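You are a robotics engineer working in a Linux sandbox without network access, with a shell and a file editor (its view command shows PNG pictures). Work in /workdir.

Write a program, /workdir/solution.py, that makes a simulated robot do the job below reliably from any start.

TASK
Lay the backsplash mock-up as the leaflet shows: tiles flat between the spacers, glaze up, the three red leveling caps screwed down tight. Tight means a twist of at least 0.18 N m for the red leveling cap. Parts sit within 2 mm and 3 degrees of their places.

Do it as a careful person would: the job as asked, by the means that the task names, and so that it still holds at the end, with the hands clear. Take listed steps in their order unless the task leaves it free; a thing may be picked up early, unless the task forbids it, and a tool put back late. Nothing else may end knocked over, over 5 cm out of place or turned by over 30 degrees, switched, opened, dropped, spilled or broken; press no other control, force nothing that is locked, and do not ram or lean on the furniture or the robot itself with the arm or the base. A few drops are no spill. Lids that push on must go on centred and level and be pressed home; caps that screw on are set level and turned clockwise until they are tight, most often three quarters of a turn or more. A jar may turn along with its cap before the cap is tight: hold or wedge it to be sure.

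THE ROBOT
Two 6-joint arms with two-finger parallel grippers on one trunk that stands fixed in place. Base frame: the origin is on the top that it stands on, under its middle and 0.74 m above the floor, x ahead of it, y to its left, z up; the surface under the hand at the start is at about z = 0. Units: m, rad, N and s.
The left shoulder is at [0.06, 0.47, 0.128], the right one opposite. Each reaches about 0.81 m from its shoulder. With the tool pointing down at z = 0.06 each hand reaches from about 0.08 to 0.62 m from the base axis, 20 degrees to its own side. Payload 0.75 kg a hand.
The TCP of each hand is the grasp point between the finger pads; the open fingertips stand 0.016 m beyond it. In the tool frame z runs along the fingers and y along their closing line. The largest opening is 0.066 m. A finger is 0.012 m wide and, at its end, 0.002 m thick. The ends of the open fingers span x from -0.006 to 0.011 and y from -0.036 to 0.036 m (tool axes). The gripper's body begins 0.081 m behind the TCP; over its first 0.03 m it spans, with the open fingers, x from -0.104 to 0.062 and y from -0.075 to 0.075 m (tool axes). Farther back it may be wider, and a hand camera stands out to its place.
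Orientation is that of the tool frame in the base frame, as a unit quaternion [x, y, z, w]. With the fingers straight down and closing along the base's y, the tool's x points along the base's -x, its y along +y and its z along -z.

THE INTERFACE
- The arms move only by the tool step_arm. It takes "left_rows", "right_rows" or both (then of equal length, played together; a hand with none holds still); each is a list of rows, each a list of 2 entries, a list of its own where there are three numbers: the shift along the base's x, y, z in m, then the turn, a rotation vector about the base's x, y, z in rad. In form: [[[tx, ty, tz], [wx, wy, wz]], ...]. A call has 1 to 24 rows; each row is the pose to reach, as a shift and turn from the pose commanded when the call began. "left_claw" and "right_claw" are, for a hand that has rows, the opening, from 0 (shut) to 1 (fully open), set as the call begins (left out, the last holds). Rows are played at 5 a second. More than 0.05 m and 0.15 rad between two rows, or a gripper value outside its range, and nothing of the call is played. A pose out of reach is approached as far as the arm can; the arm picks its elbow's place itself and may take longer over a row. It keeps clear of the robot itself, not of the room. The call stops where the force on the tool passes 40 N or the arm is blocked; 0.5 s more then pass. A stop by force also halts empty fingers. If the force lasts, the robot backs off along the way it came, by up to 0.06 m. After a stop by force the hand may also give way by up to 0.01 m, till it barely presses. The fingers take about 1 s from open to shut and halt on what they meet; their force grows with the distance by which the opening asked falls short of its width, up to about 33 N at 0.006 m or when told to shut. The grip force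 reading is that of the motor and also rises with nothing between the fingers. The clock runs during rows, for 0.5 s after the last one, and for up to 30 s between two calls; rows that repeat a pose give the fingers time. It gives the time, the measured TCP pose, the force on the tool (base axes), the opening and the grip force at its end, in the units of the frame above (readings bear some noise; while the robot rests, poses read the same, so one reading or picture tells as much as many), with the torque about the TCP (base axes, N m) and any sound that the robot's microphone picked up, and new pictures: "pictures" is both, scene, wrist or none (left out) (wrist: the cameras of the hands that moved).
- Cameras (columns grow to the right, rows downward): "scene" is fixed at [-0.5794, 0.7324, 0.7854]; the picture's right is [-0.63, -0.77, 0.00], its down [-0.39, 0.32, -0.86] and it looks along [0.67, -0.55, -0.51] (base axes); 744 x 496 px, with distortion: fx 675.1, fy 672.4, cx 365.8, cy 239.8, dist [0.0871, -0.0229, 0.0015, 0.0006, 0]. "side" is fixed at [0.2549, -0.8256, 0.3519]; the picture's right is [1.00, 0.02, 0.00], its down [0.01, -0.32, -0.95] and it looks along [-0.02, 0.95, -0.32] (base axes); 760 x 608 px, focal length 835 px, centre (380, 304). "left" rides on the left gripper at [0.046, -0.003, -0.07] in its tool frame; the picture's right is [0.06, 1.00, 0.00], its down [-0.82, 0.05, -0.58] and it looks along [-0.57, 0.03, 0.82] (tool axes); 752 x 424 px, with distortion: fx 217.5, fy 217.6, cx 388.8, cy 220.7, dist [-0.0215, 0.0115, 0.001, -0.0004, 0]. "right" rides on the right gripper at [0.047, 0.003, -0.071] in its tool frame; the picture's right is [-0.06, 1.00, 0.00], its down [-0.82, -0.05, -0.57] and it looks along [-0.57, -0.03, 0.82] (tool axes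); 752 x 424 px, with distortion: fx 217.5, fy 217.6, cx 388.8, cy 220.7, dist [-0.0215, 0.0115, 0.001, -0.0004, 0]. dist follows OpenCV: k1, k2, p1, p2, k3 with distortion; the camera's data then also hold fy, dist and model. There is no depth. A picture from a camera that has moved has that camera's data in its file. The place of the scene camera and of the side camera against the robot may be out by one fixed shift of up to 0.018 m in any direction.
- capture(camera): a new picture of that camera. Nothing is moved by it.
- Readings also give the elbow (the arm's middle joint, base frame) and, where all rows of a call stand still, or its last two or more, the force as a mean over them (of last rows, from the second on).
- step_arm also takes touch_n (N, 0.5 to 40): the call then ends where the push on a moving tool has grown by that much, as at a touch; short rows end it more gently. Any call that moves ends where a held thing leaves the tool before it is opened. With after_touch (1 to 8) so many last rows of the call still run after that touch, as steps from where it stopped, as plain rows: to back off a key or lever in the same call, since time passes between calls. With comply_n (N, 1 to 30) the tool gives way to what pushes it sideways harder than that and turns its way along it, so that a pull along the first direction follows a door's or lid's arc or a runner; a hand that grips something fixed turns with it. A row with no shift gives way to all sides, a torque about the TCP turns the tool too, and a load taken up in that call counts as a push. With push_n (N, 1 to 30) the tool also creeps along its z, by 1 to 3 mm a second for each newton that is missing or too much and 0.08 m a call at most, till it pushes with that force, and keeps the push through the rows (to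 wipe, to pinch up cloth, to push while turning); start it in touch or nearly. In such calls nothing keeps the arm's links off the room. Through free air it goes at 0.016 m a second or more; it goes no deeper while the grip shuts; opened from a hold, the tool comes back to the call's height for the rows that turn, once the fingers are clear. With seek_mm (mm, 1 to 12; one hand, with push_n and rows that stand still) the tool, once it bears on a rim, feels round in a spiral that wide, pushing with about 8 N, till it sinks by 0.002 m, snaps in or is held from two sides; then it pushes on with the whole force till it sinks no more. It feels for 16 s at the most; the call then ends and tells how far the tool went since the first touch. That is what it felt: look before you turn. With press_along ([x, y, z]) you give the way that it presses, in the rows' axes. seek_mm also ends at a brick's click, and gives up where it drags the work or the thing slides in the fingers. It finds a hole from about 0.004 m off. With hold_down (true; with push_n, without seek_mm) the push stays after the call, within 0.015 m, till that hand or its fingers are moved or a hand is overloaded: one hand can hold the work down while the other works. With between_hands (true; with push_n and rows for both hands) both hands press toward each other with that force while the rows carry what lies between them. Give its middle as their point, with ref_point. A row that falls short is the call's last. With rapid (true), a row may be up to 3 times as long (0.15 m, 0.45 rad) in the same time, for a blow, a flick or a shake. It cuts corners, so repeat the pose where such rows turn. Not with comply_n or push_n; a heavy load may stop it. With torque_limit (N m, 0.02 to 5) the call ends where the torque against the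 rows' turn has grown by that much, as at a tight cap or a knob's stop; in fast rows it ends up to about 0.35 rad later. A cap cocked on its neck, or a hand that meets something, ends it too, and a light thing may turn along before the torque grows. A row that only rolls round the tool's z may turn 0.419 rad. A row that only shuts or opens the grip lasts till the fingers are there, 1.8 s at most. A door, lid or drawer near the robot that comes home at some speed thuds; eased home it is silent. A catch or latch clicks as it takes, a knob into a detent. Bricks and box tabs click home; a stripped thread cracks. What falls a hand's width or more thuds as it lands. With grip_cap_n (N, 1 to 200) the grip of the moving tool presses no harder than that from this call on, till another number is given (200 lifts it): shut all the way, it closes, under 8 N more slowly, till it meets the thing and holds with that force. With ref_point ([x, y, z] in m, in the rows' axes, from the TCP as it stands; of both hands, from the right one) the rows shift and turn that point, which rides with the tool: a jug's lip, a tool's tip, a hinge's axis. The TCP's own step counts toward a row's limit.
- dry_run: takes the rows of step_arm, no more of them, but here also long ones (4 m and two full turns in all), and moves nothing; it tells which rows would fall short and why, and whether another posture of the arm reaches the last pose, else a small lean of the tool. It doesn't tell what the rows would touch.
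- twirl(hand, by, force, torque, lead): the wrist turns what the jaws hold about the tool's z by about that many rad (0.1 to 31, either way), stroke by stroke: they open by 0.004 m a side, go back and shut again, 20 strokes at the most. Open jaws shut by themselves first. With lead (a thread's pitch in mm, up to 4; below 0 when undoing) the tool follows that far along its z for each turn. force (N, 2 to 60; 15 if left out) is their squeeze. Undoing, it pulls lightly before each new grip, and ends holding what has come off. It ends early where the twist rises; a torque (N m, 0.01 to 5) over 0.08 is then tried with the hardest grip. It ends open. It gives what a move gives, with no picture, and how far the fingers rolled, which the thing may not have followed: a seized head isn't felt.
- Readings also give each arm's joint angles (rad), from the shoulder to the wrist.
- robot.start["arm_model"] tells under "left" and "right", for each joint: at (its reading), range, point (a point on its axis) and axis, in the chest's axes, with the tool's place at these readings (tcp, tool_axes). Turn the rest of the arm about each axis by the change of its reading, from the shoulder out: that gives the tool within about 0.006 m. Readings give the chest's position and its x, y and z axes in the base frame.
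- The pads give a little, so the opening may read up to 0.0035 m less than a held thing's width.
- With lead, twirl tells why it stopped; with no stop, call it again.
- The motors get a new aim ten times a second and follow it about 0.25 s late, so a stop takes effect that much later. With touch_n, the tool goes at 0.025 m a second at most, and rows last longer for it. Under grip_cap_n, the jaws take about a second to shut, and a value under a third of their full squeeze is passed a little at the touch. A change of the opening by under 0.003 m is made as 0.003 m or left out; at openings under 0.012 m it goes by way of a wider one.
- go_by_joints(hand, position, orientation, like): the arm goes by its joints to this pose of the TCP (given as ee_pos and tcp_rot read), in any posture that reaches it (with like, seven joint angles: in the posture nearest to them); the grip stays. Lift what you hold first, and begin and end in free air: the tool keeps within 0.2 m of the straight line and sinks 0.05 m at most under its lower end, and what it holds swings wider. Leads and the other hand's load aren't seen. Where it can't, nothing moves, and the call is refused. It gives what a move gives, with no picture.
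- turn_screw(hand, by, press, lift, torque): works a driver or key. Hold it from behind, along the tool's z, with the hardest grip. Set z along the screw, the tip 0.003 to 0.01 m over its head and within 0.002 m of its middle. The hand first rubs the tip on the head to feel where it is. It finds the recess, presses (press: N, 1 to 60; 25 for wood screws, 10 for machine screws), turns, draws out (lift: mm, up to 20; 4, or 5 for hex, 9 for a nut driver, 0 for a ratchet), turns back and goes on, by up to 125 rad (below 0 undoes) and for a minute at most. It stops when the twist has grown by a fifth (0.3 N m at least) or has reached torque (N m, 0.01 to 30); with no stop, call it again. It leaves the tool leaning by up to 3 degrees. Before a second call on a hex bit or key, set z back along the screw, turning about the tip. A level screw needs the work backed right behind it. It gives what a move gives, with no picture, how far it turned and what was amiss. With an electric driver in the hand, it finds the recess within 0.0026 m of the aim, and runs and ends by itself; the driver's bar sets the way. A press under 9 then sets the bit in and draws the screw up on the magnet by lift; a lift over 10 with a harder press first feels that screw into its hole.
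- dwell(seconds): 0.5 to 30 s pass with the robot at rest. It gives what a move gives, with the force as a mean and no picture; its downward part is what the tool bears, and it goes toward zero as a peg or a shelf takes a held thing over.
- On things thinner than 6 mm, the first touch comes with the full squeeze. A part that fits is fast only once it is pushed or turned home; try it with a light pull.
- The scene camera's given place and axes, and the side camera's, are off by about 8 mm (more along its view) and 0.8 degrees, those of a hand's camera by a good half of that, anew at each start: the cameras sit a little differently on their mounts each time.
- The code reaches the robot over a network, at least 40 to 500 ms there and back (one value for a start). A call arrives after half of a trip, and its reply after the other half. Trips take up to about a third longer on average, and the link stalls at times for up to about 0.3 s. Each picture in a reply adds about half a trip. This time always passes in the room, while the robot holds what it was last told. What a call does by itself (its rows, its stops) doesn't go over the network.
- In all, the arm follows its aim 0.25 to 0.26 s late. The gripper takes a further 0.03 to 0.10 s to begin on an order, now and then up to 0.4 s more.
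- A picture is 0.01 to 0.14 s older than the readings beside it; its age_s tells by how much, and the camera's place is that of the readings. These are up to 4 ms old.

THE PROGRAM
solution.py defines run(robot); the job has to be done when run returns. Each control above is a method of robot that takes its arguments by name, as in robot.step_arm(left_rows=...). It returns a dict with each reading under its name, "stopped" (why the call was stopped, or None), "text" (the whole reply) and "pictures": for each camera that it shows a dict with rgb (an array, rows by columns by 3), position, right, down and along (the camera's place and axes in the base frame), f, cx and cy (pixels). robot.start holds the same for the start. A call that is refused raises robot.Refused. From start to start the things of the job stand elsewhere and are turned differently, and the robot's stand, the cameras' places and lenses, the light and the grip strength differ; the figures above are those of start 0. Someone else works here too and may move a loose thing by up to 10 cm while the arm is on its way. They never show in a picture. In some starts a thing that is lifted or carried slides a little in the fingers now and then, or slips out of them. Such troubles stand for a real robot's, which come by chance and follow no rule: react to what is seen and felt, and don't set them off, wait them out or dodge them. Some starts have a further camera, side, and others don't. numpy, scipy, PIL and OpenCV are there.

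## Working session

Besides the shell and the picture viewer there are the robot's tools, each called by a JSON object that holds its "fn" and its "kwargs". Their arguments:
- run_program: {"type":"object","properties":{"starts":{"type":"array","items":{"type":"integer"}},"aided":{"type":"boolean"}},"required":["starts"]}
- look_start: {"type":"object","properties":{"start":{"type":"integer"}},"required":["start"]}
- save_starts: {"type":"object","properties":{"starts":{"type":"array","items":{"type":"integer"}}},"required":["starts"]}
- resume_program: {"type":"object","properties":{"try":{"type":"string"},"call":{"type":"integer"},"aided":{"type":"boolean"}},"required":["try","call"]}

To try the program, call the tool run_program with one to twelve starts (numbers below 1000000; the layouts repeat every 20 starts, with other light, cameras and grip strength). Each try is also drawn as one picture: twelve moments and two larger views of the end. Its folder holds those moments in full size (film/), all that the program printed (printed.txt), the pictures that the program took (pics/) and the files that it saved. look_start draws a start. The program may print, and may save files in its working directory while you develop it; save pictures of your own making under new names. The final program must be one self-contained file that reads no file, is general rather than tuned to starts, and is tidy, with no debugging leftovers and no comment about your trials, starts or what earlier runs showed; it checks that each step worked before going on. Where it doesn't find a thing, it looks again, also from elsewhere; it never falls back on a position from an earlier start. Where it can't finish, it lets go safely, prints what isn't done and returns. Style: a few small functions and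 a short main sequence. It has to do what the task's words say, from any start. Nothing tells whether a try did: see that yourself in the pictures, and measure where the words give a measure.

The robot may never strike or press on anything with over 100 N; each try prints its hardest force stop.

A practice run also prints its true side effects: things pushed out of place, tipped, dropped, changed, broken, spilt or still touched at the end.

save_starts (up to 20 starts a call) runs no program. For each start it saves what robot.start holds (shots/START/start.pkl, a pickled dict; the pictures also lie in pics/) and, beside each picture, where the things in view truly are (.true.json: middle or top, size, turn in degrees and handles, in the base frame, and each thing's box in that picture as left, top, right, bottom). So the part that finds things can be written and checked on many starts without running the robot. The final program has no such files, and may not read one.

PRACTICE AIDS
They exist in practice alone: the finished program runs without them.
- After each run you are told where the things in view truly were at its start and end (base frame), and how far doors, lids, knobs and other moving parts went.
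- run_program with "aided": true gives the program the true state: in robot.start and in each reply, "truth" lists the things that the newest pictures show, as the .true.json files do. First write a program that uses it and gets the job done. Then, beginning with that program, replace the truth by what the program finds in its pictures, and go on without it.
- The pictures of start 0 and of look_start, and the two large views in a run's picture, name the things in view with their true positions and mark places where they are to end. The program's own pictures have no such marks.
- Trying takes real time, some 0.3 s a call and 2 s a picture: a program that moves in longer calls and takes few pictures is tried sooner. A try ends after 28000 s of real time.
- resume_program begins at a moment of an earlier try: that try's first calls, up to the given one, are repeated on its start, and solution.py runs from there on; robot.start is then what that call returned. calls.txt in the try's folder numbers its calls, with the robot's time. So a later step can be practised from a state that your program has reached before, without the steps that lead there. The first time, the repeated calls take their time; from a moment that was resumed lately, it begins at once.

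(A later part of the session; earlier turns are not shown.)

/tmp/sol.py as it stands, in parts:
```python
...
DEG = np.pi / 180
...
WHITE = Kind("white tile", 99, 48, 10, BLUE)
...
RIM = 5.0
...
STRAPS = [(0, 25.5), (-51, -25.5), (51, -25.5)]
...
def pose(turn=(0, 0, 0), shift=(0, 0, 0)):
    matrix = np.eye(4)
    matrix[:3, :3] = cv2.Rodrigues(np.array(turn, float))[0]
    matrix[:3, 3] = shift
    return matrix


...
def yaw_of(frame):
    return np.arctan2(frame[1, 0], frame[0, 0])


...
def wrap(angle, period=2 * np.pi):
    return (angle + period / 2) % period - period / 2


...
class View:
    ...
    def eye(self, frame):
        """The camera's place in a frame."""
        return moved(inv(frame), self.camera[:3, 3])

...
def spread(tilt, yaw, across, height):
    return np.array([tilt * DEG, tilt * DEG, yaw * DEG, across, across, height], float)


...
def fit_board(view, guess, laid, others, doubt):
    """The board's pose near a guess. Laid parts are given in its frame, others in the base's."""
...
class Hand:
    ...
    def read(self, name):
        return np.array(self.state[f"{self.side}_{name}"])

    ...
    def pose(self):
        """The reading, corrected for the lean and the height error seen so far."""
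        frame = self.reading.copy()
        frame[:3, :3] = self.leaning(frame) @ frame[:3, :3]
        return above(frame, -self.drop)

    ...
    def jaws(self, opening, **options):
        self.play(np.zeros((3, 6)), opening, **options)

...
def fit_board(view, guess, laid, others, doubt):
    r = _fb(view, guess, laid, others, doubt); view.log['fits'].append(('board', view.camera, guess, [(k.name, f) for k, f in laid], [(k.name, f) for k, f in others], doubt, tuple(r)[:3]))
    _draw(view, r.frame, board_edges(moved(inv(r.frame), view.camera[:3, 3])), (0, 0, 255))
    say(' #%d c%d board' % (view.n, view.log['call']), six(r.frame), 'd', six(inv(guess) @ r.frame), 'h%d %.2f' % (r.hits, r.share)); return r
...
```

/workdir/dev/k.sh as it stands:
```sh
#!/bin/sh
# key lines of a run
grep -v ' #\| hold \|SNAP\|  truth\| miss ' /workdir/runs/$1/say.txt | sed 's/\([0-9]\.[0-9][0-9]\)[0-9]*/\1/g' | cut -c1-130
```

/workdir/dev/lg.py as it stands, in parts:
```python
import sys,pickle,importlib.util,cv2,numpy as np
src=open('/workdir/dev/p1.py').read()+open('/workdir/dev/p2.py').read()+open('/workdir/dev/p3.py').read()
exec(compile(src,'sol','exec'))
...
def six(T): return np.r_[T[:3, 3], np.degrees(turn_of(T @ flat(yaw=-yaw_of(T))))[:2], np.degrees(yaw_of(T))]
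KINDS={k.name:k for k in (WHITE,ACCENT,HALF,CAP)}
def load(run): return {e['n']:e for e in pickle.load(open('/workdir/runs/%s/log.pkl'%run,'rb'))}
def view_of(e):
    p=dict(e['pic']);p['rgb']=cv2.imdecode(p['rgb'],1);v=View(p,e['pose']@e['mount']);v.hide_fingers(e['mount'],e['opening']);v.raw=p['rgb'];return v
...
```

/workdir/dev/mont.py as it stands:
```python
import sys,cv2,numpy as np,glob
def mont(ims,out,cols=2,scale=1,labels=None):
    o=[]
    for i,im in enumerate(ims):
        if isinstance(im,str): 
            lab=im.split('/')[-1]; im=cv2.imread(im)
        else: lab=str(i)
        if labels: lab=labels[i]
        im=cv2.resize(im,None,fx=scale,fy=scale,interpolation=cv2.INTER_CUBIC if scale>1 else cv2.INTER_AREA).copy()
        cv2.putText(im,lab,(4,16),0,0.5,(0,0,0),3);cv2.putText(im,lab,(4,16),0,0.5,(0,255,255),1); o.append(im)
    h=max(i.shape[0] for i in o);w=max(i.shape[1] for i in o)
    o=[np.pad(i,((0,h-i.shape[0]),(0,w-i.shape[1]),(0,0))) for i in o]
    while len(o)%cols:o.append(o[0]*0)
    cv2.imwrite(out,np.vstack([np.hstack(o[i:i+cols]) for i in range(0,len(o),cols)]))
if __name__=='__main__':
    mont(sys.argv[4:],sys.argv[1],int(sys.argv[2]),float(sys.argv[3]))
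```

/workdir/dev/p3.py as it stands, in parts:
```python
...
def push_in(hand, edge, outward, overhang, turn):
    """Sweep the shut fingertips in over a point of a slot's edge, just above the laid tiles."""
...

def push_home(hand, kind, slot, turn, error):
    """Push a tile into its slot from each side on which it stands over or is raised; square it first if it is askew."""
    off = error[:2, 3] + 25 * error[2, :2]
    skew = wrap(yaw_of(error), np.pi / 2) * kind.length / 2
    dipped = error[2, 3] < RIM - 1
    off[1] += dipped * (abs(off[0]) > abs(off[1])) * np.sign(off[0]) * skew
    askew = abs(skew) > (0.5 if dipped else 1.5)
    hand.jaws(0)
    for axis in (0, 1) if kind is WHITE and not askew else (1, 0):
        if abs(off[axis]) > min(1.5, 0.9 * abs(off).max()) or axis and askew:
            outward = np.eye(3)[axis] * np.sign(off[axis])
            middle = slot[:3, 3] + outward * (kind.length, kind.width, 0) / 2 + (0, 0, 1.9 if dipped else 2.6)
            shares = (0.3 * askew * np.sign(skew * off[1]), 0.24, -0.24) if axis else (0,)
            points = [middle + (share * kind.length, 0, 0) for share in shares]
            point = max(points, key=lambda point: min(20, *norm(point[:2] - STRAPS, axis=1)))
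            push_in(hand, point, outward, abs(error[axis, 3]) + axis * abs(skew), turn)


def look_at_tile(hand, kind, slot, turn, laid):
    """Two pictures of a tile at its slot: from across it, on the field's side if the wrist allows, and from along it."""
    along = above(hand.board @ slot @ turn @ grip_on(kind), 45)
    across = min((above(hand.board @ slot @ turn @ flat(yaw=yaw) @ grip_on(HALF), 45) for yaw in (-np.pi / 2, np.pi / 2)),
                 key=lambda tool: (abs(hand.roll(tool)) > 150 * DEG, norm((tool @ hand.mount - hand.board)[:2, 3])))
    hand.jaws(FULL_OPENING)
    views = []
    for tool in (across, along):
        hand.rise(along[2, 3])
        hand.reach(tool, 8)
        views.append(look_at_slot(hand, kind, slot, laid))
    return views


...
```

```bash
cd /workdir && f(){ sh dev/k.sh $1 | awk -F'[][]' -v a=$2 -v b=$3 '$2>=a && $2<=b' | grep -v 'free \|^\[[0-9]*\]    true' | cut -c1-90; }; f 023_start22 295 605; echo; f 023_start32 640 790; echo; f 023_start39 470 600
```

```text
[316] lower 0.60 [-83.3  -1.9  27.1   0.1  -0.0  90.0]
[317] lower 0.83 [-84.3  -2.7  18.0  -0.1  -0.0  90.0]
[331] misfit [-6.6 -2.8  3.5 -3.6  4.7 -0.4] 0.99
[341] push [ -0.3 -13.7  -1.0] lean 8
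[342] push [  0.6 -10.9  -0.5] lean 8
[344] pushed [ 3.7 -5.8  2.1]
[351] push [-13.1   0.4  -1.3] lean 5
[353] push [-9.7  2.2 -1.6] lean 5
[355] pushed [-3.8  3.8  0.4]
[370] misfit [-1.4  0.2  1.6  0.5  3.9 -5.4] 0.92
[376] push [ 0.7 13.5 -0.6] lean 0
[377] push [-1.1 10.3 -0.6] lean 0
[379] pushed [-2.0  7.5 -0.7]
[389] push [-9.8 -1.0  0.4] lean 4
[391] push [-4.5 -0.4  0.7] lean 4
[392] pushed [-3.5  1.8  1.7]
[406] misfit [-1.1  0.4  1.4  0.4  3.6 -5.5] 0.86
[412] push [-0.3 14.3 -0.7] lean 0
[413] push [-2.0 11.2 -0.5] lean 0
[415] pushed [-3.0  6.1 -0.5]
[424] push [-8.7 -0.4 -0.3] lean 5
[426] push [-5.4  0.5  0.3] lean 5
[427] pushed [-3.7  3.4  0.2]
[441] misfit [-1.6  0.3  1.8  0.1  3.2 -4.6] 0.88
[451] push [ 1.1 12.6  0.0] lean 0
[453] push [-1.9  8.7  0.1] lean 0
[454] pushed [-2.0  5.8  0.1]
[463] push [-9.9  0.1  1.4] lean 5
[464] push [-4.8  0.2  1.1] lean 5
[465] pushed [-3.5  2.1  1.3]
[479] misfit [-1.3  0.3  1.4  1.1  3.4 -5.6] 0.91
[488] push [ 0.6 13.9 -0.5] lean 0
[490] push [-0.8 11.6 -0.6] lean 0
[492] pushed [-2.7  7.3 -0.6]
[499] push [-9.6 -0.0 -0.4] lean 4
[500] push [-6.4 -1.2  4.6] lean 4
[502] pushed [-2.9  5.2  2.0]
[504] TROUBLE the green half tile does not settle between its spacers
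[534] misfit [-1.0  0.3  1.7  0.7  3.4 -6.1] 0.87
[543] push [ 1.0 14.2 -0.4] lean 0
[544] push [-2.0  9.6 -0.4] lean 0
[546] pushed [-3.3  7.2 -0.5]
[554] push [-8.6 -0.3 -1.3] lean 4
[555] push [-5.0  0.9  2.5] lean 4
[556] pushed [-3.0  2.8  3.0]
[570] misfit [-0.8  0.5  1.5  0.2  4.1 -5.8] 0.82
[577] push [-0.3 14.8 -0.3] lean 0
[579] push [1.6 9.2 0.1] lean 0
[580] pushed [-1.1  5.7 -0.4]
[588] push [-8.4  0.5 -0.9] lean 5
[589] push [-3.7 -1.2  1.3] lean 5
[590] pushed [ 1.1 -2.4  0.4]
[604] misfit [ 0.3 -0.2 -0.2 -0.0 -0.0 -0.3] 0.82
[604] ===== green half tile [76.5  0.0] [524.5 513.8]

[649] lower 1.20 [ 84.6  -3.1  26.2  -0.5  -0.1 -89.9]
[654] lower 0.60 [ 83.0  -2.9  18.1  -0.1   0.0 -89.9]
[668] misfit [ 3.6 -0.1  2.5  2.2 -5.3 -1.3] 0.89
[676] push [ 0.6 11.6 -0.4] lean 0
[678] push [-0.2  9.3 -0.2] lean 0
[679] pushed [-0.4  6.6 -0.4]
[688] push [11.3 -1.1 -0.1] lean 0
[689] push [ 4.3  0.4 -0.2] lean 0
[691] pushed [ 4.1  0.0 -0.4]
[704] misfit [ 0.6  0.2  2.4  2.1 -6.0  5.2] 0.85
[712] push [ 0.6 14.3 -0.3] lean 0
[714] push [-0.4 10.6 -0.4] lean 0
[715] pushed [-1.6  6.6 -0.4]
[725] push [ 7.8  0.1 -0.6] lean 0
[727] push [ 5.2  1.1 -0.1] lean 0
[728] pushed [ 5.2 -2.5  0.6]
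[744] misfit [ 0.5  0.7  1.6 -1.5 -7.3  5.3] 0.72
[751] push [-0.2 14.8 -0.6] lean 0
[752] push [-0.9 10.6 -0.6] lean 0
[754] pushed [-0.8  7.4 -0.6]
[763] push [ 7.7 -0.7  0.3] lean 0
[765] push [ 4.1 -1.1  0.8] lean 0
[766] pushed [ 4.2 -1.5  0.9]
[780] misfit [ 1.0  0.2  2.0  2.0 -6.7  4.1] 0.85
[786] push [ 0.1 12.6  0.5] lean 0
[787] push [-0.6 10.2 -0.1] lean 0
[789] pushed [-1.3  6.6 -0.3]

[471] misfit [-4.8  0.3  2.4 -1.8  6.9  1.8] 0.99
[482] push [  0.6 -11.4  -0.8] lean 0
[484] push [ 0.1 -8.6 -1.3] lean 0
[486] pushed [ 0.3 -8.3 -1.2]
[498] push [-13.6   0.3  -0.1] lean 0
[500] push [-6.5  1.6  0.6] lean 0
[502] pushed [-4.1  2.0  0.8]
[517] misfit [-1.1  0.3  2.4 -1.0  7.0 -3.8] 0.97
[524] push [-0.2 12.1  0.1] lean 0
[526] push [-1.7  7.7  0.1] lean 0
[528] pushed [-1.4  4.9  0.0]
[536] push [-9.7 -0.6 -1.6] lean 0
[538] push [-6.1 -0.8 -2.5] lean 0
[540] pushed [-5.1  0.5 -2.4]
[557] misfit [-0.3  0.3  2.5 -0.1  6.5 -6.0] 0.93
[564] push [-0.7 13.5  0.3] lean 0
[565] push [-1.5 10.0 -0.1] lean 0
[567] pushed [-2.3  5.5 -0.0]
[578] push [-8.6 -0.5  0.2] lean 0
[580] push [-4.6 -1.5  1.0] lean 0
[582] pushed [-3.9 -0.4  1.1]
[598] misfit [-1.8  0.3  2.8 -0.6  6.6 -5.3] 0.94
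```

```bash
cd /workdir && python - <<'EOF'
s=open('dev/p3.py').read()
old=s[s.index('def push_home('):s.index('def look_at_tile(')]
new='''def push_home(hand, kind, slot, turn, error):
    """Push a tile into its slot from each side on which it stands over or is raised.

    A leading corner that is turned toward the label catches on a strap. So such a tile is squared
    first, and a push along the row is made off the middle, where it turns that corner away.
    """
    off = error[:2, 3] + 25 * error[2, :2]
    skew = wrap(yaw_of(error), np.pi / 2) * kind.length / 2
    dipped = error[2, 3] < RIM - 1
    swing = dipped * (abs(off[0]) > abs(off[1])) * np.sign(off[0]) * skew
    askew = abs(skew) > 1.5 or swing > 0.5
    off[1] += swing
    hand.jaws(0)
    for axis in (0, 1) if kind is WHITE and not askew else (1, 0):
        if abs(off[axis]) > min(1.5, 0.9 * abs(off).max()) or axis and askew:
            outward, along = np.eye(3)[axis] * np.sign(off[axis]), np.eye(3)[1 - axis] * (kind.length, kind.width, 0)
            middle = slot[:3, 3] + outward * (kind.length, kind.width, 0) / 2 + (0, 0, 1.9 if dipped else 2.6)
            shares = (0.3 * askew * np.sign(skew * off[1]), 0.24, -0.24) if axis else (-0.33, 0)
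            point = max((middle + share * along for share in shares), key=lambda point: min(20, *norm(point[:2] - STRAPS, axis=1)))
            push_in(hand, point, outward, abs(error[axis, 3]) + axis * abs(skew), turn)


'''
s=s.replace(old,new)
open('dev/p3.py','w').write(s)
EOF
g(){ awk -F'[][]' -v a=$2 -v b=$3 '$2>=a && $2<=b' runs/$1/say.txt | grep -v '   true\|free \[' | sed 's/ d \[[^]]*\]//; s/; the commanded.*//' | cut -c1-110; }; g 023_start32 34 135; echo ...; g 023_start32 225 300
```

```text
[36] miss [-0.8 -0.1 -0.2]
[40]  #6 c25 white tile [267.9 225.2  40.4  -0.5  -0.2 -85.2] h183 0.95
[40]  #6 c25 white tile [267.9 225.2  40.4  -0.5  -0.3 -85.2] h183 0.95
[40] hold [-0.4 -0.2 -0.1 -0.2 -0.1 -0.4] 47.300000000000004 
[42] STOP left stopped in row 5 (left hand): the held thing left the tool
[42] relay [88.0 12.0 15.0  0.0  0.0  0.0]
[48] TROUBLE the white tile is not in the fingers
[63]  #8 c39 board [328.0  -3.6  29.5  -0.3   0.3 179.0] h539 0.80
[63]  #8 c39 board [328.2   6.2  29.2  -0.6   0.2  -1.0] h363 0.51
[69]  #9 c42 board [325.8 -20.1  30.7  -0.1  -0.0 174.2] h597 0.83
[69]  #9 c42 board [326.8  -9.9  30.4  -0.8   0.1  -5.7] h368 0.55
[72]  #10 c44 white tile [260.7 224.4  26.7  -1.0   0.3  93.7] h192 1.00
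[72]  #10 c44 white tile [250.0  21.7  46.6   1.6  -2.0  85.5] h142 0.74
[72]  #10 c44 white tile [269.5 -58.6  40.9   1.0  -0.5 175.2] h146 0.82
[72]  #10 c44 white tile [484.7 176.6  48.6  -1.5  -1.0  89.0] h110 0.57
[72]  #10 c44 white tile [253.4  55.8  42.9   0.5   0.1  85.1] h96 0.50
[72]  #10 c44 white tile [261.1 224.7  25.2  -0.2  -0.4  93.8] h192 1.00
[72]  #10 c44 white tile [238.6 -24.3  12.3   1.5   0.3 175.3] h113 0.59
[72]  #10 c44 white tile [253.5 353.2  23.1  -0.5  -0.5  93.6] h192 1.00
[72]  #10 c44 white tile [248.2  75.8  -7.1   2.8   0.2 175.3] h132 0.69
[75]  #11 c46 white tile [261.0 220.8  26.3   2.2   2.0  93.8] h192 1.00
[75]  #11 c46 white tile [266.9 -60.1  42.7   0.5  -0.2 174.4] h159 0.83
[75]  #11 c46 white tile [248.7  16.7  54.1  -0.8   1.5  84.1] h130 0.68
[75]  #11 c46 white tile [243.9 -32.8  44.1   2.9  -0.4  84.4] h119 0.62
[75]  #11 c46 white tile [261.2 225.1  22.8  -0.0   0.0  93.3] h192 1.00
[75]  #11 c46 white tile [266.9 -60.7  41.3  -0.2  -1.0 174.7] h158 0.82
[75]  #11 c46 white tile [336.4 -20.5  14.5  -0.3   1.0 174.4] h89 0.53
[81]  #12 c49 white tile [298.4 194.1  45.5   0.0   0.0  39.9] h25 0.14
[81]  #12 c49 white tile [251.6 -32.7  33.8   0.6  -1.0  88.2] h96 0.50
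[81]  #12 c49 white tile [367.8 -53.0  45.4  -0.0   3.0  -2.0] h132 0.69
[81]  #12 c49 white tile [392.4 -28.3  45.4  -0.5   2.5  88.3] h137 0.72
[81]  #12 c49 white tile [379.4 -50.7  23.0   0.5  -4.9  -1.2] h100 0.53
[81]  #12 c49 white tile [245.1 -27.3  10.2  -0.2  -0.2  89.1] h108 0.57
[86]  #13 c52 white tile [424.4 360.2  26.3  -0.5  -0.1  93.9] h192 1.00
[86]  #13 c52 white tile [268.9 222.5  28.0  -1.1   0.4  93.8] h192 1.00
[86]  #13 c52 white tile [261.1 349.8  25.9  -0.7  -0.1  93.7] h192 1.00
[86]  #13 c52 white tile [350.8 224.0  29.0  -0.9   0.4  93.6] h151 1.00
[86]  #13 c52 white tile [350.3 244.8  26.6   0.8  -0.4  94.3] h130 0.79
[86] pick left white tile 0.0
[91]  #14 c54 white tile [268.0 226.4  26.6  -1.1  -1.0 -84.9] h192 1.00
[93]  #15 c56 white tile [268.6 228.4  26.9  -0.5  -0.8 -84.5] h192 1.00
[96] miss [-0.2 -0.5 -1.1]
[100]  #16 c62 white tile [269.1 229.0  41.1  -0.6  -0.6 -84.7] h185 0.95
[100]  #16 c62 white tile [269.1 229.0  41.1  -0.6  -0.6 -84.7] h186 0.96
[100] hold [-0.6 -0.2 -1.0 -0.3 -0.4  0.1] 47.300000000000004 
[102] relay [88.0 12.0 15.0  0.0  0.0  0.0]
[108]  #17 c66 white tile [238.1 -23.3  99.6  -0.1  -0.5  -4.8] h179 0.93
[108]  #17 c66 white tile [238.1 -23.3  99.6  -0.1  -0.4  -4.8] h179 0.93
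[108] hold [-0.7 -0.1 -1.1 -0.1 -0.3  0.3] 47.300000000000004 
[108]  #17 c66 board [324.1 -14.8  26.0  -0.2   2.1 175.2] h177 0.56
[111]  #18 c69 white tile [237.5 -18.6  57.9  -0.3   0.2  -5.1] h180 0.93
[111]  #18 c69 white tile [237.5 -18.6  57.9  -0.3   0.2  -5.1] h180 0.93
[111] hold [-0.7 -0.2 -1.0 -0.2 -0.4  0.2] 47.300000000000004 
[111]  #18 c69 board [327.5  -9.9  27.1  -0.3  -2.1 175.6] h201 0.64
[117] lower 1.5912524560858585 [ 87.6  13.0  19.7   0.1   0.2 179.9]
[118] STOP left stopped in row 1 (left hand): the force on the tool passed its limit at 40 N (the readings are
[129]  #19 c82 board [329.0   2.5  31.0   0.5  -0.6 179.6] h292 0.58
[129] pick right white tile 0.0
[130]  #20 c83 white tile [240.7  -8.7  45.6  -0.1   0.7  -0.6] h184 0.96
[133]  #21 c86 white tile [241.5  -8.1  45.4  -0.1   0.7  -0.2] h170 0.89
...
[227]  #31 c152 white tile [352.3 227.7  33.9  -0.3  -0.4 -84.9] h192 1.00
[232] miss [ 0.8 -0.4  1.6]
[236]  #32 c159 white tile [351.7 228.3  45.1  -0.0  -0.2 -84.9] h185 0.97
[236]  #32 c159 white tile [351.7 228.3  45.1  -0.0  -0.2 -84.9] h185 0.97
[236] hold [ 0.3 -0.1  1.7  0.2 -0.1  0.2] 47.300000000000004 
[238] relay [88.0 12.0 15.0  0.0  0.0  0.0]
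[243]  #33 c163 white tile [239.6 -15.3 100.2   0.2  -0.7  -3.6] h163 0.86
[243]  #33 c163 white tile [239.6 -15.3 100.2   0.2  -0.7  -3.6] h163 0.85
[243] hold [ 0.1 -0.0  1.6  0.4  0.1  0.3] 47.300000000000004 
[243]  #33 c163 board [325.5 -12.0  33.0   0.3   1.8 175.9] h171 0.53
[247]  #34 c166 white tile [239.4 -18.5  57.4  -0.5   0.0  -4.2] h171 0.90
[247]  #34 c166 white tile [239.4 -18.5  57.4  -0.5   0.0  -4.2] h171 0.90
[247] hold [ 0.1 -0.1  1.6  0.2  0.1  0.3] 47.300000000000004 
[247]  #34 c166 board [327.3 -12.6  29.4  -0.2  -0.8 176.1] h151 0.50
[247]  #34 c166 board [327.5 -14.9  28.1  -0.3  -1.4 176.1] h150 0.50
[247] TROUBLE the board is not where it was
[273]  #35 c181 board [328.4  -4.2  30.4  -0.6   0.2 179.5] h588 0.84
[273]  #35 c181 board [328.5   5.4  30.1  -0.8   0.2  -0.5] h354 0.48
[279]  #36 c184 board [332.9 -17.6  32.6   0.1  -1.6 174.7] h624 0.86
[279]  #36 c184 board [333.8  -7.6  32.5  -0.4  -1.5  -5.3] h370 0.52
[282]  #37 c186 white tile [252.0 347.5  31.2  -1.9  -0.2  92.1] h143 0.74
[282]  #37 c186 white tile [250.9  22.5  46.9   1.8  -2.1  85.9] h141 0.74
[282]  #37 c186 white tile [271.2 -57.6  40.9   1.2  -0.8 175.8] h137 0.82
[282]  #37 c186 white tile [486.5 176.7  47.9  -2.2   0.8  88.7] h113 0.59
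[282]  #37 c186 white tile [254.0  56.5  42.7   0.6   0.6  85.8] h98 0.51
[282]  #37 c186 white tile [253.6 352.4  24.5  -0.5  -0.3  93.6] h192 1.00
[282]  #37 c186 white tile [240.0 -23.5  12.4   1.8   0.6 175.6] h113 0.59
[282]  #37 c186 white tile [248.7  76.5  -6.7   2.9   0.2  -4.0] h135 0.71
[282]  #37 c186 white tile [253.9   7.6  20.9  -0.9   0.3  85.4] h100 0.52
[286]  #38 c188 white tile [268.4 -58.5  42.1   0.7  -0.4 174.9] h153 0.80
[286]  #38 c188 white tile [245.2 -31.4  44.3   3.8  -0.6  84.9] h124 0.65
[286]  #38 c188 white tile [347.4 -40.5  48.5  -1.0   1.1  84.4] h74 0.56
[286]  #38 c188 white tile [268.4 -59.3  40.1  -0.1  -1.4 175.3] h152 0.79
[292]  #39 c191 white tile [622.8 -58.1  45.8   1.4   1.4 133.5] h44 0.23
[292]  #39 c191 white tile [405.0 -54.3  43.0   0.0  -0.9 179.7] h135 0.70
[292]  #39 c191 white tile [245.4 -32.8  32.8  -0.2  -0.5  89.5] h122 0.64
[292]  #39 c191 white tile [394.2 -28.0  46.7  -2.6   0.1  92.3] h110 0.58
[292]  #39 c191 white tile [417.1 -54.8  31.1  -0.8   0.9 177.7] h97 0.51
[296]  #40 c194 white tile [424.8 361.3  26.8  -0.7  -0.1  93.5] h185 1.00
[296]  #40 c194 white tile [261.5 351.1  26.1  -0.4  -0.2  93.6] h192 1.00
[296]  #40 c194 white tile [349.1 225.0  28.7  -0.6   0.3  93.7] h155 1.00
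[296]  #40 c194 white tile [348.4 245.0  26.9   1.3  -0.4  94.5] h134 0.81
[296] pick left white tile 0.0
```

```bash
cd /workdir && python dev/mont.py /tmp/m.png 2 0.75 runs/023_start32/dbg/017.jpg runs/023_start32/dbg/018.jpg runs/023_start32/dbg/034.jpg runs/023_start32/dbg/019.jpg; awk -F'[][]' '$2>=111 && $2<=121' runs/023_start32/moves.txt | cut -c1-200
```

```text
[111] c69 l n1 cmd [0.0 0.0 0.0 0.0 0.0 0.0] got [ 0.0 -0.2  0.1 -0.0 -0.0 -0.1] lag [ 0.9  1.0 -0.8 -1.0  0.7  1.0] F [-1.8  6.8 -1.5] st525  {'pictures': 'wrist'} 
[113] c70 l n4 cmd [-0.5  4.0 -6.3 -1.2 -2.7  0.7] got [  0.3   3.2 -13.5  -0.6  -2.5   0.5] lag [ 1.0 -0.3  0.6 -1.0  0.0  1.0] F [ 3.6 -8.1  0.7] st509   
[114] c71 l n2 cmd [ -0.2  -0.8 -11.4   1.2   0.4   0.2] got [-0.4  1.1 -0.3  0.4  0.0  0.8] lag [ 0.9  1.0 -1.0  0.4  0.6 -1.0] F [-1.6  7.0  2.9] st509   
[115] c72 l n2 cmd [-0.3 -0.9 -4.0  0.2  0.3 -0.5] got [ 0.5 -0.7  0.2  0.0  0.1 -0.0] lag [ 1.0  1.0 -0.9  1.0 -0.7 -1.0] F [-2.5 10.0  8.3] st510   
[116] c73 l n2 cmd [-0.6 -0.3 -4.2  0.2  0.1 -0.6] got [ 0.2 -1.0 -0.1 -0.1 -0.1 -0.7] lag [ 1.0  1.0 -0.3  1.0 -1.0 -0.3] F [-4.1 11.7 14.1] st510   
[117] c74 l n2 cmd [-1.7  3.4 -6.9  0.8  0.4  0.1] got [-0.5 -0.1 -1.5  0.2 -0.0 -0.0] lag [ 0.5  1.0  1.0  1.0 -1.0 -0.4] F [-1.8  6.8 18.2] st511   
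[118] c75 l n3 cmd [0.0 0.0 0.0 0.0 0.0 0.0] got [ 0.3  0.2 -5.8  0.3  0.1 -0.2] lag [0.0 1.0 1.0 0.0 0.0 0.0] F [ 1.3 -3.5  0.2] st511 55.300000000000004  stopped in row 1 (left hand): the force on t
[119] c76 l n4 cmd [ 1.9 -5.7 57.5 -2.2 -0.8 -0.0] got [ 1.1 -5.7 45.5 -0.8 -0.3 -0.2] lag [-0.7 -1.0  1.0  0.4 -1.0  0.8] F [ 0.4 -0.6 -3.6] st525   
[121] c77 l n3 cmd [0.0 0.0 0.0 0.0 0.0 0.0] got [-0.3 -0.1  0.9 -0.1  0.1  0.2] lag [-0.6 -0.9  1.0 -0.9 -1.0 -0.8] F [ 0.1 -0.1 -3.5] st525 66.0  
```

View /tmp/m.png

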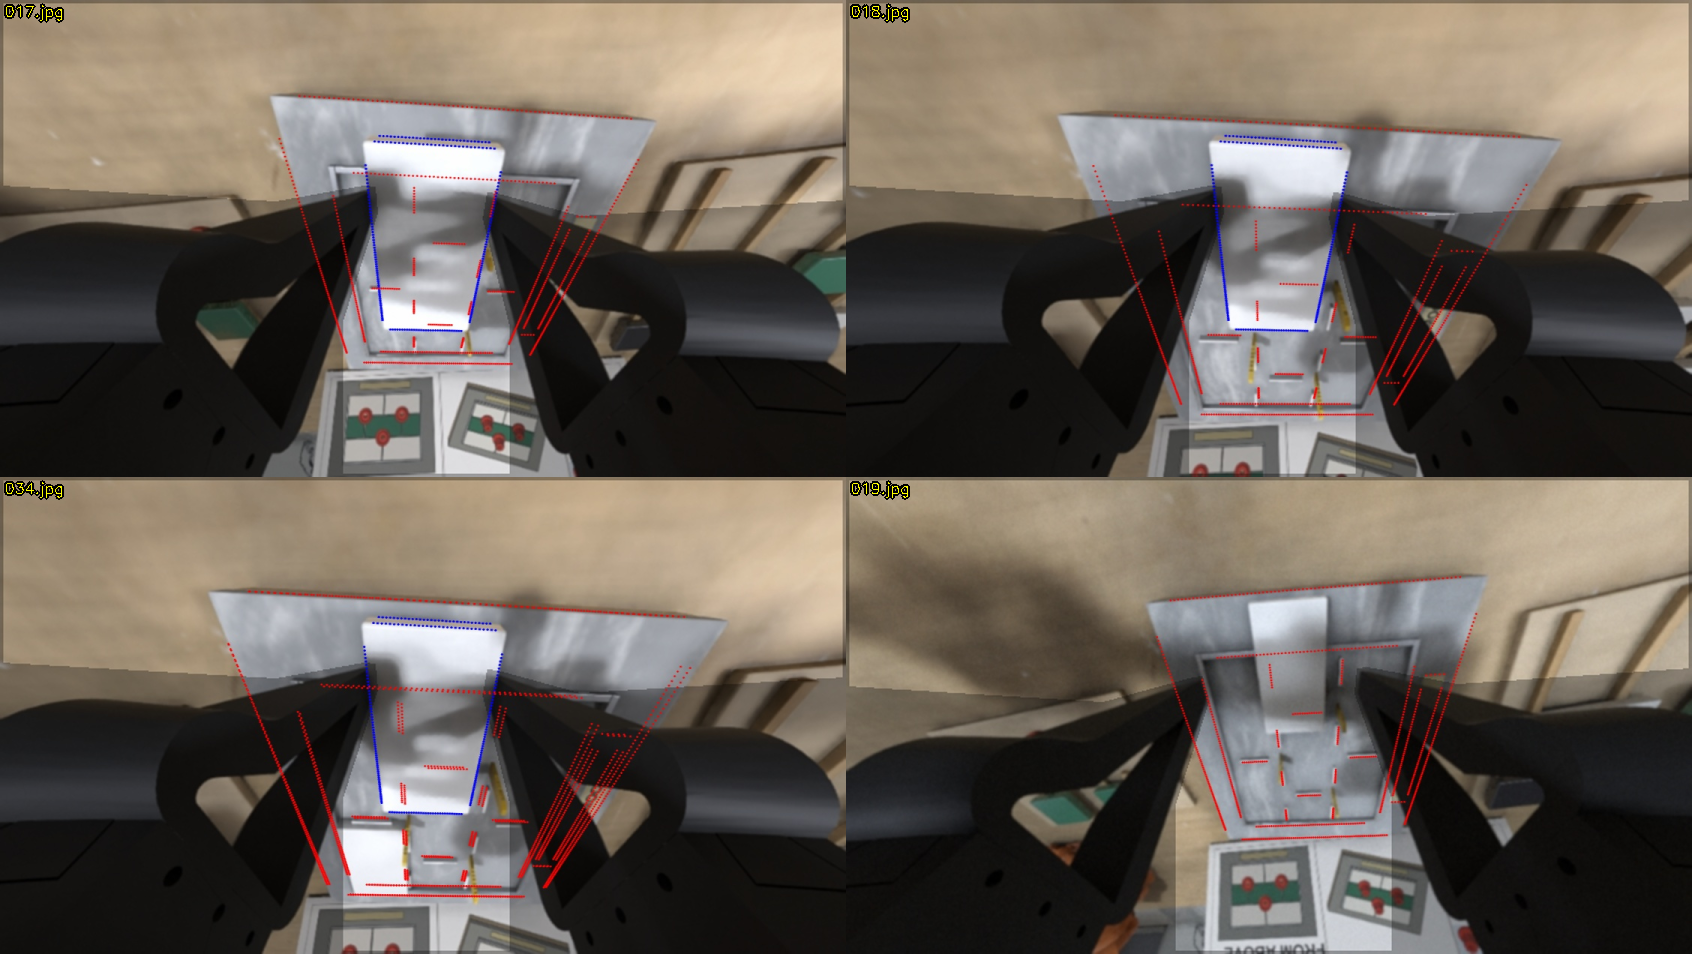

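```bash
cd /workdir && cat > dev/boards.py <<'EOF'
exec(open('/workdir/dev/lg.py').read())
import glob,os,time
rng=np.random.default_rng(0);allsh=[];cases=[]
for r in sorted(sum((glob.glob('/workdir/runs/%s*'%a) for a in sys.argv[1:]),[])):
    L=load(os.path.basename(r))
    for n,e in L.items():
        F=[f for f in e['fits'] if f[0]=='board']
        if not F or F[0][5][3]==8: continue
        f=F[0];allsh.append(f[6][2])
        if f[6][2]<0.7: cases.append((r[14:],n,e,f))
print(len(allsh),np.percentile(allsh,(0.5,1,2,5,10,25,50))*100,len(cases))
out=[]
for r,n,e,f in cases:
    v=view_of(e);v.camera=f[1];laid=[(KINDS[k],x) for k,x in f[3]];oth=[(KINDS[k],x) for k,x in f[4]]
    best=None
    for i in range(10):
        g=f[2]@pose(rng.normal(size=3)*DEG*(1,1,1),rng.normal(size=3)*(4,4,3))
        res=fit_board(v,g,laid,oth,spread(2,3,6,5))
        if best is None or res.hits>best.hits: best=res
    out.append((r,n,e,f,tuple(best)))
    if best.hits>1.06*f[6][1]: print(r,n,'was',six(inv(f[2])@f[6][0]),'%d %.2f'%f[6][1:3],'best',six(inv(f[2])@best.frame),'%d %.2f'%(best.hits,best.share),flush=True)
pickle.dump(out,open('/tmp/boards.pkl','wb'))
EOF
python dev/boards.py 022 023
```

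```text
1640 [57.1 61.3 65.0 70.0 72.8 78.1 82.0] 83
022_start20 23 was [-1.3 -1.3 -0.4 -0.2  0.2 -0.2] 205 0.69 best [-1.3 -1.2 -0.4 -0.3  0.2 -0.3] 225 0.71
022_start24 23 was [ 4.9  5.4  3.4  0.4 -0.2 -0.3] 171 0.58 best [11.2  3.5  0.4  0.2 -0.1 -0.1] 307 0.90
022_start26 7 was [ 0.2  0.5  1.8  0.2 -0.7  0.7] 121 0.66 best [ 0.2  0.5  1.7  0.2 -0.7  0.8] 171 0.75
022_start26 13 was [-7.2  7.8  0.7  0.0  0.8  0.1] 234 0.63 best [-11.8   8.1  -0.2   0.1   0.1  -0.2] 339 0.92
022_start27 25 was [-0.1 -0.1  0.3  0.3  0.1  0.1] 183 0.66 best [-0.1 -0.0  0.4  0.3  0.1  0.1] 204 0.80
022_start29 53 was [ 0.5  0.3  1.5  0.2 -0.3  0.2] 256 0.69 best [ 0.5  0.3  1.4  0.2 -0.3  0.2] 271 0.70
022_start31 25 was [-0.4 -1.9  0.2 -0.3  0.2 -0.2] 206 0.69 best [-0.4 -1.8  0.2 -0.3  0.2 -0.2] 226 0.79
022_start34 11 was [-0.9 -0.2  0.3 -0.1  0.4 -0.1] 173 0.70 best [-0.9 -0.3  0.2 -0.0  0.4 -0.2] 206 0.73
022_start34 79 was [ 0.7 -0.3 -0.3 -0.2 -0.3 -0.2] 276 0.68 best [ 0.9 -0.3 -0.2 -0.2 -0.2 -0.2] 300 0.78
022_start36 62 was [ 0.6  1.1 -0.1  0.2 -0.0  0.3] 262 0.65 best [ 0.6  1.1 -0.1  0.2 -0.0  0.3] 287 0.64
022_start38 30 was [ 0.8 -0.6  0.6 -0.1  0.0  0.3] 198 0.65 best [ 0.8 -0.6  0.6 -0.1  0.0  0.3] 214 0.66
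023_start22 8 was [ 0.3 -0.5  0.3 -0.2  0.2  0.5] 163 0.57 best [-0.4 -3.5 -6.3  0.1 -0.2  0.5] 197 0.66
023_start22 60 was [ 0.5  0.3 -1.3  0.0  0.8 -0.0] 191 0.68 best [ 0.0  0.1 -0.5  0.0  0.1 -0.1] 203 0.70
023_start22 81 was [ 0.1  1.2  0.2  0.3 -0.1 -0.3] 248 0.69 best [ 0.0  1.2  0.2  0.2 -0.1 -0.3] 284 0.73
023_start25 110 was [ 0.0  0.3  0.1 -0.1 -0.0 -0.1] 274 0.65 best [-0.0  0.2  0.2 -0.1  0.0 -0.0] 326 0.73
023_start26 13 was [-7.1  8.0  0.5  0.0  0.8  0.2] 233 0.62 best [-11.7   8.4  -0.4  -0.0   0.0  -0.0] 342 0.91
023_start28 17 was [-0.4 -1.3  0.6 -0.3 -0.0 -0.1] 176 0.70 best [-0.4 -1.2  0.6 -0.3 -0.0 -0.2] 223 0.75
023_start28 33 was [-0.1 -0.8  0.5 -0.0  0.0 -0.3] 184 0.65 best [-0.0 -0.7  0.6 -0.1  0.0 -0.2] 204 0.75
023_start30 9 was [ 0.0 -0.0 -0.1  0.1  0.2 -0.1] 148 0.62 best [ 0.1  0.0 -0.1  0.0  0.2 -0.0] 193 0.81
023_start30 70 was [ 1.4 -1.3  0.1  0.3  0.1  0.5] 252 0.66 best [ 1.4 -1.3  0.2  0.2  0.0  0.5] 284 0.63
023_start32 23 was [ 2.7 -8.0  0.6  0.3 -0.2 -0.1] 84 0.30 best [ 2.5 15.9  0.4 -0.1 -0.3 -0.0] 270 0.92
023_start32 77 was [-3.1 13.2 -0.7  1.3  0.2 -0.2] 127 0.42 best [-2.7 16.4 -0.5 -0.4  0.5  0.4] 235 0.75
023_start33 15 was [-1.2  0.4 -0.5  0.4  0.0 -1.0] 179 0.65 best [-1.1  0.5 -0.5  0.3  0.0 -1.1] 208 0.67
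023_start33 63 was [-4.8  1.3 -0.1  0.1  0.6 -1.5] 229 0.69 best [-4.8  1.1 -0.0  0.2  0.6 -1.5] 293 0.75
023_start33 111 was [-0.2  0.2  0.1 -0.1 -0.1  0.2] 203 0.70 best [-0.2  0.2  0.1 -0.1 -0.2  0.2] 234 0.73
023_start37 15 was [ 0.3 -0.4 -0.7 -0.0 -0.1 -0.5] 191 0.63 best [ 0.3 -0.3 -0.6 -0.2 -0.1 -0.4] 225 0.67
```

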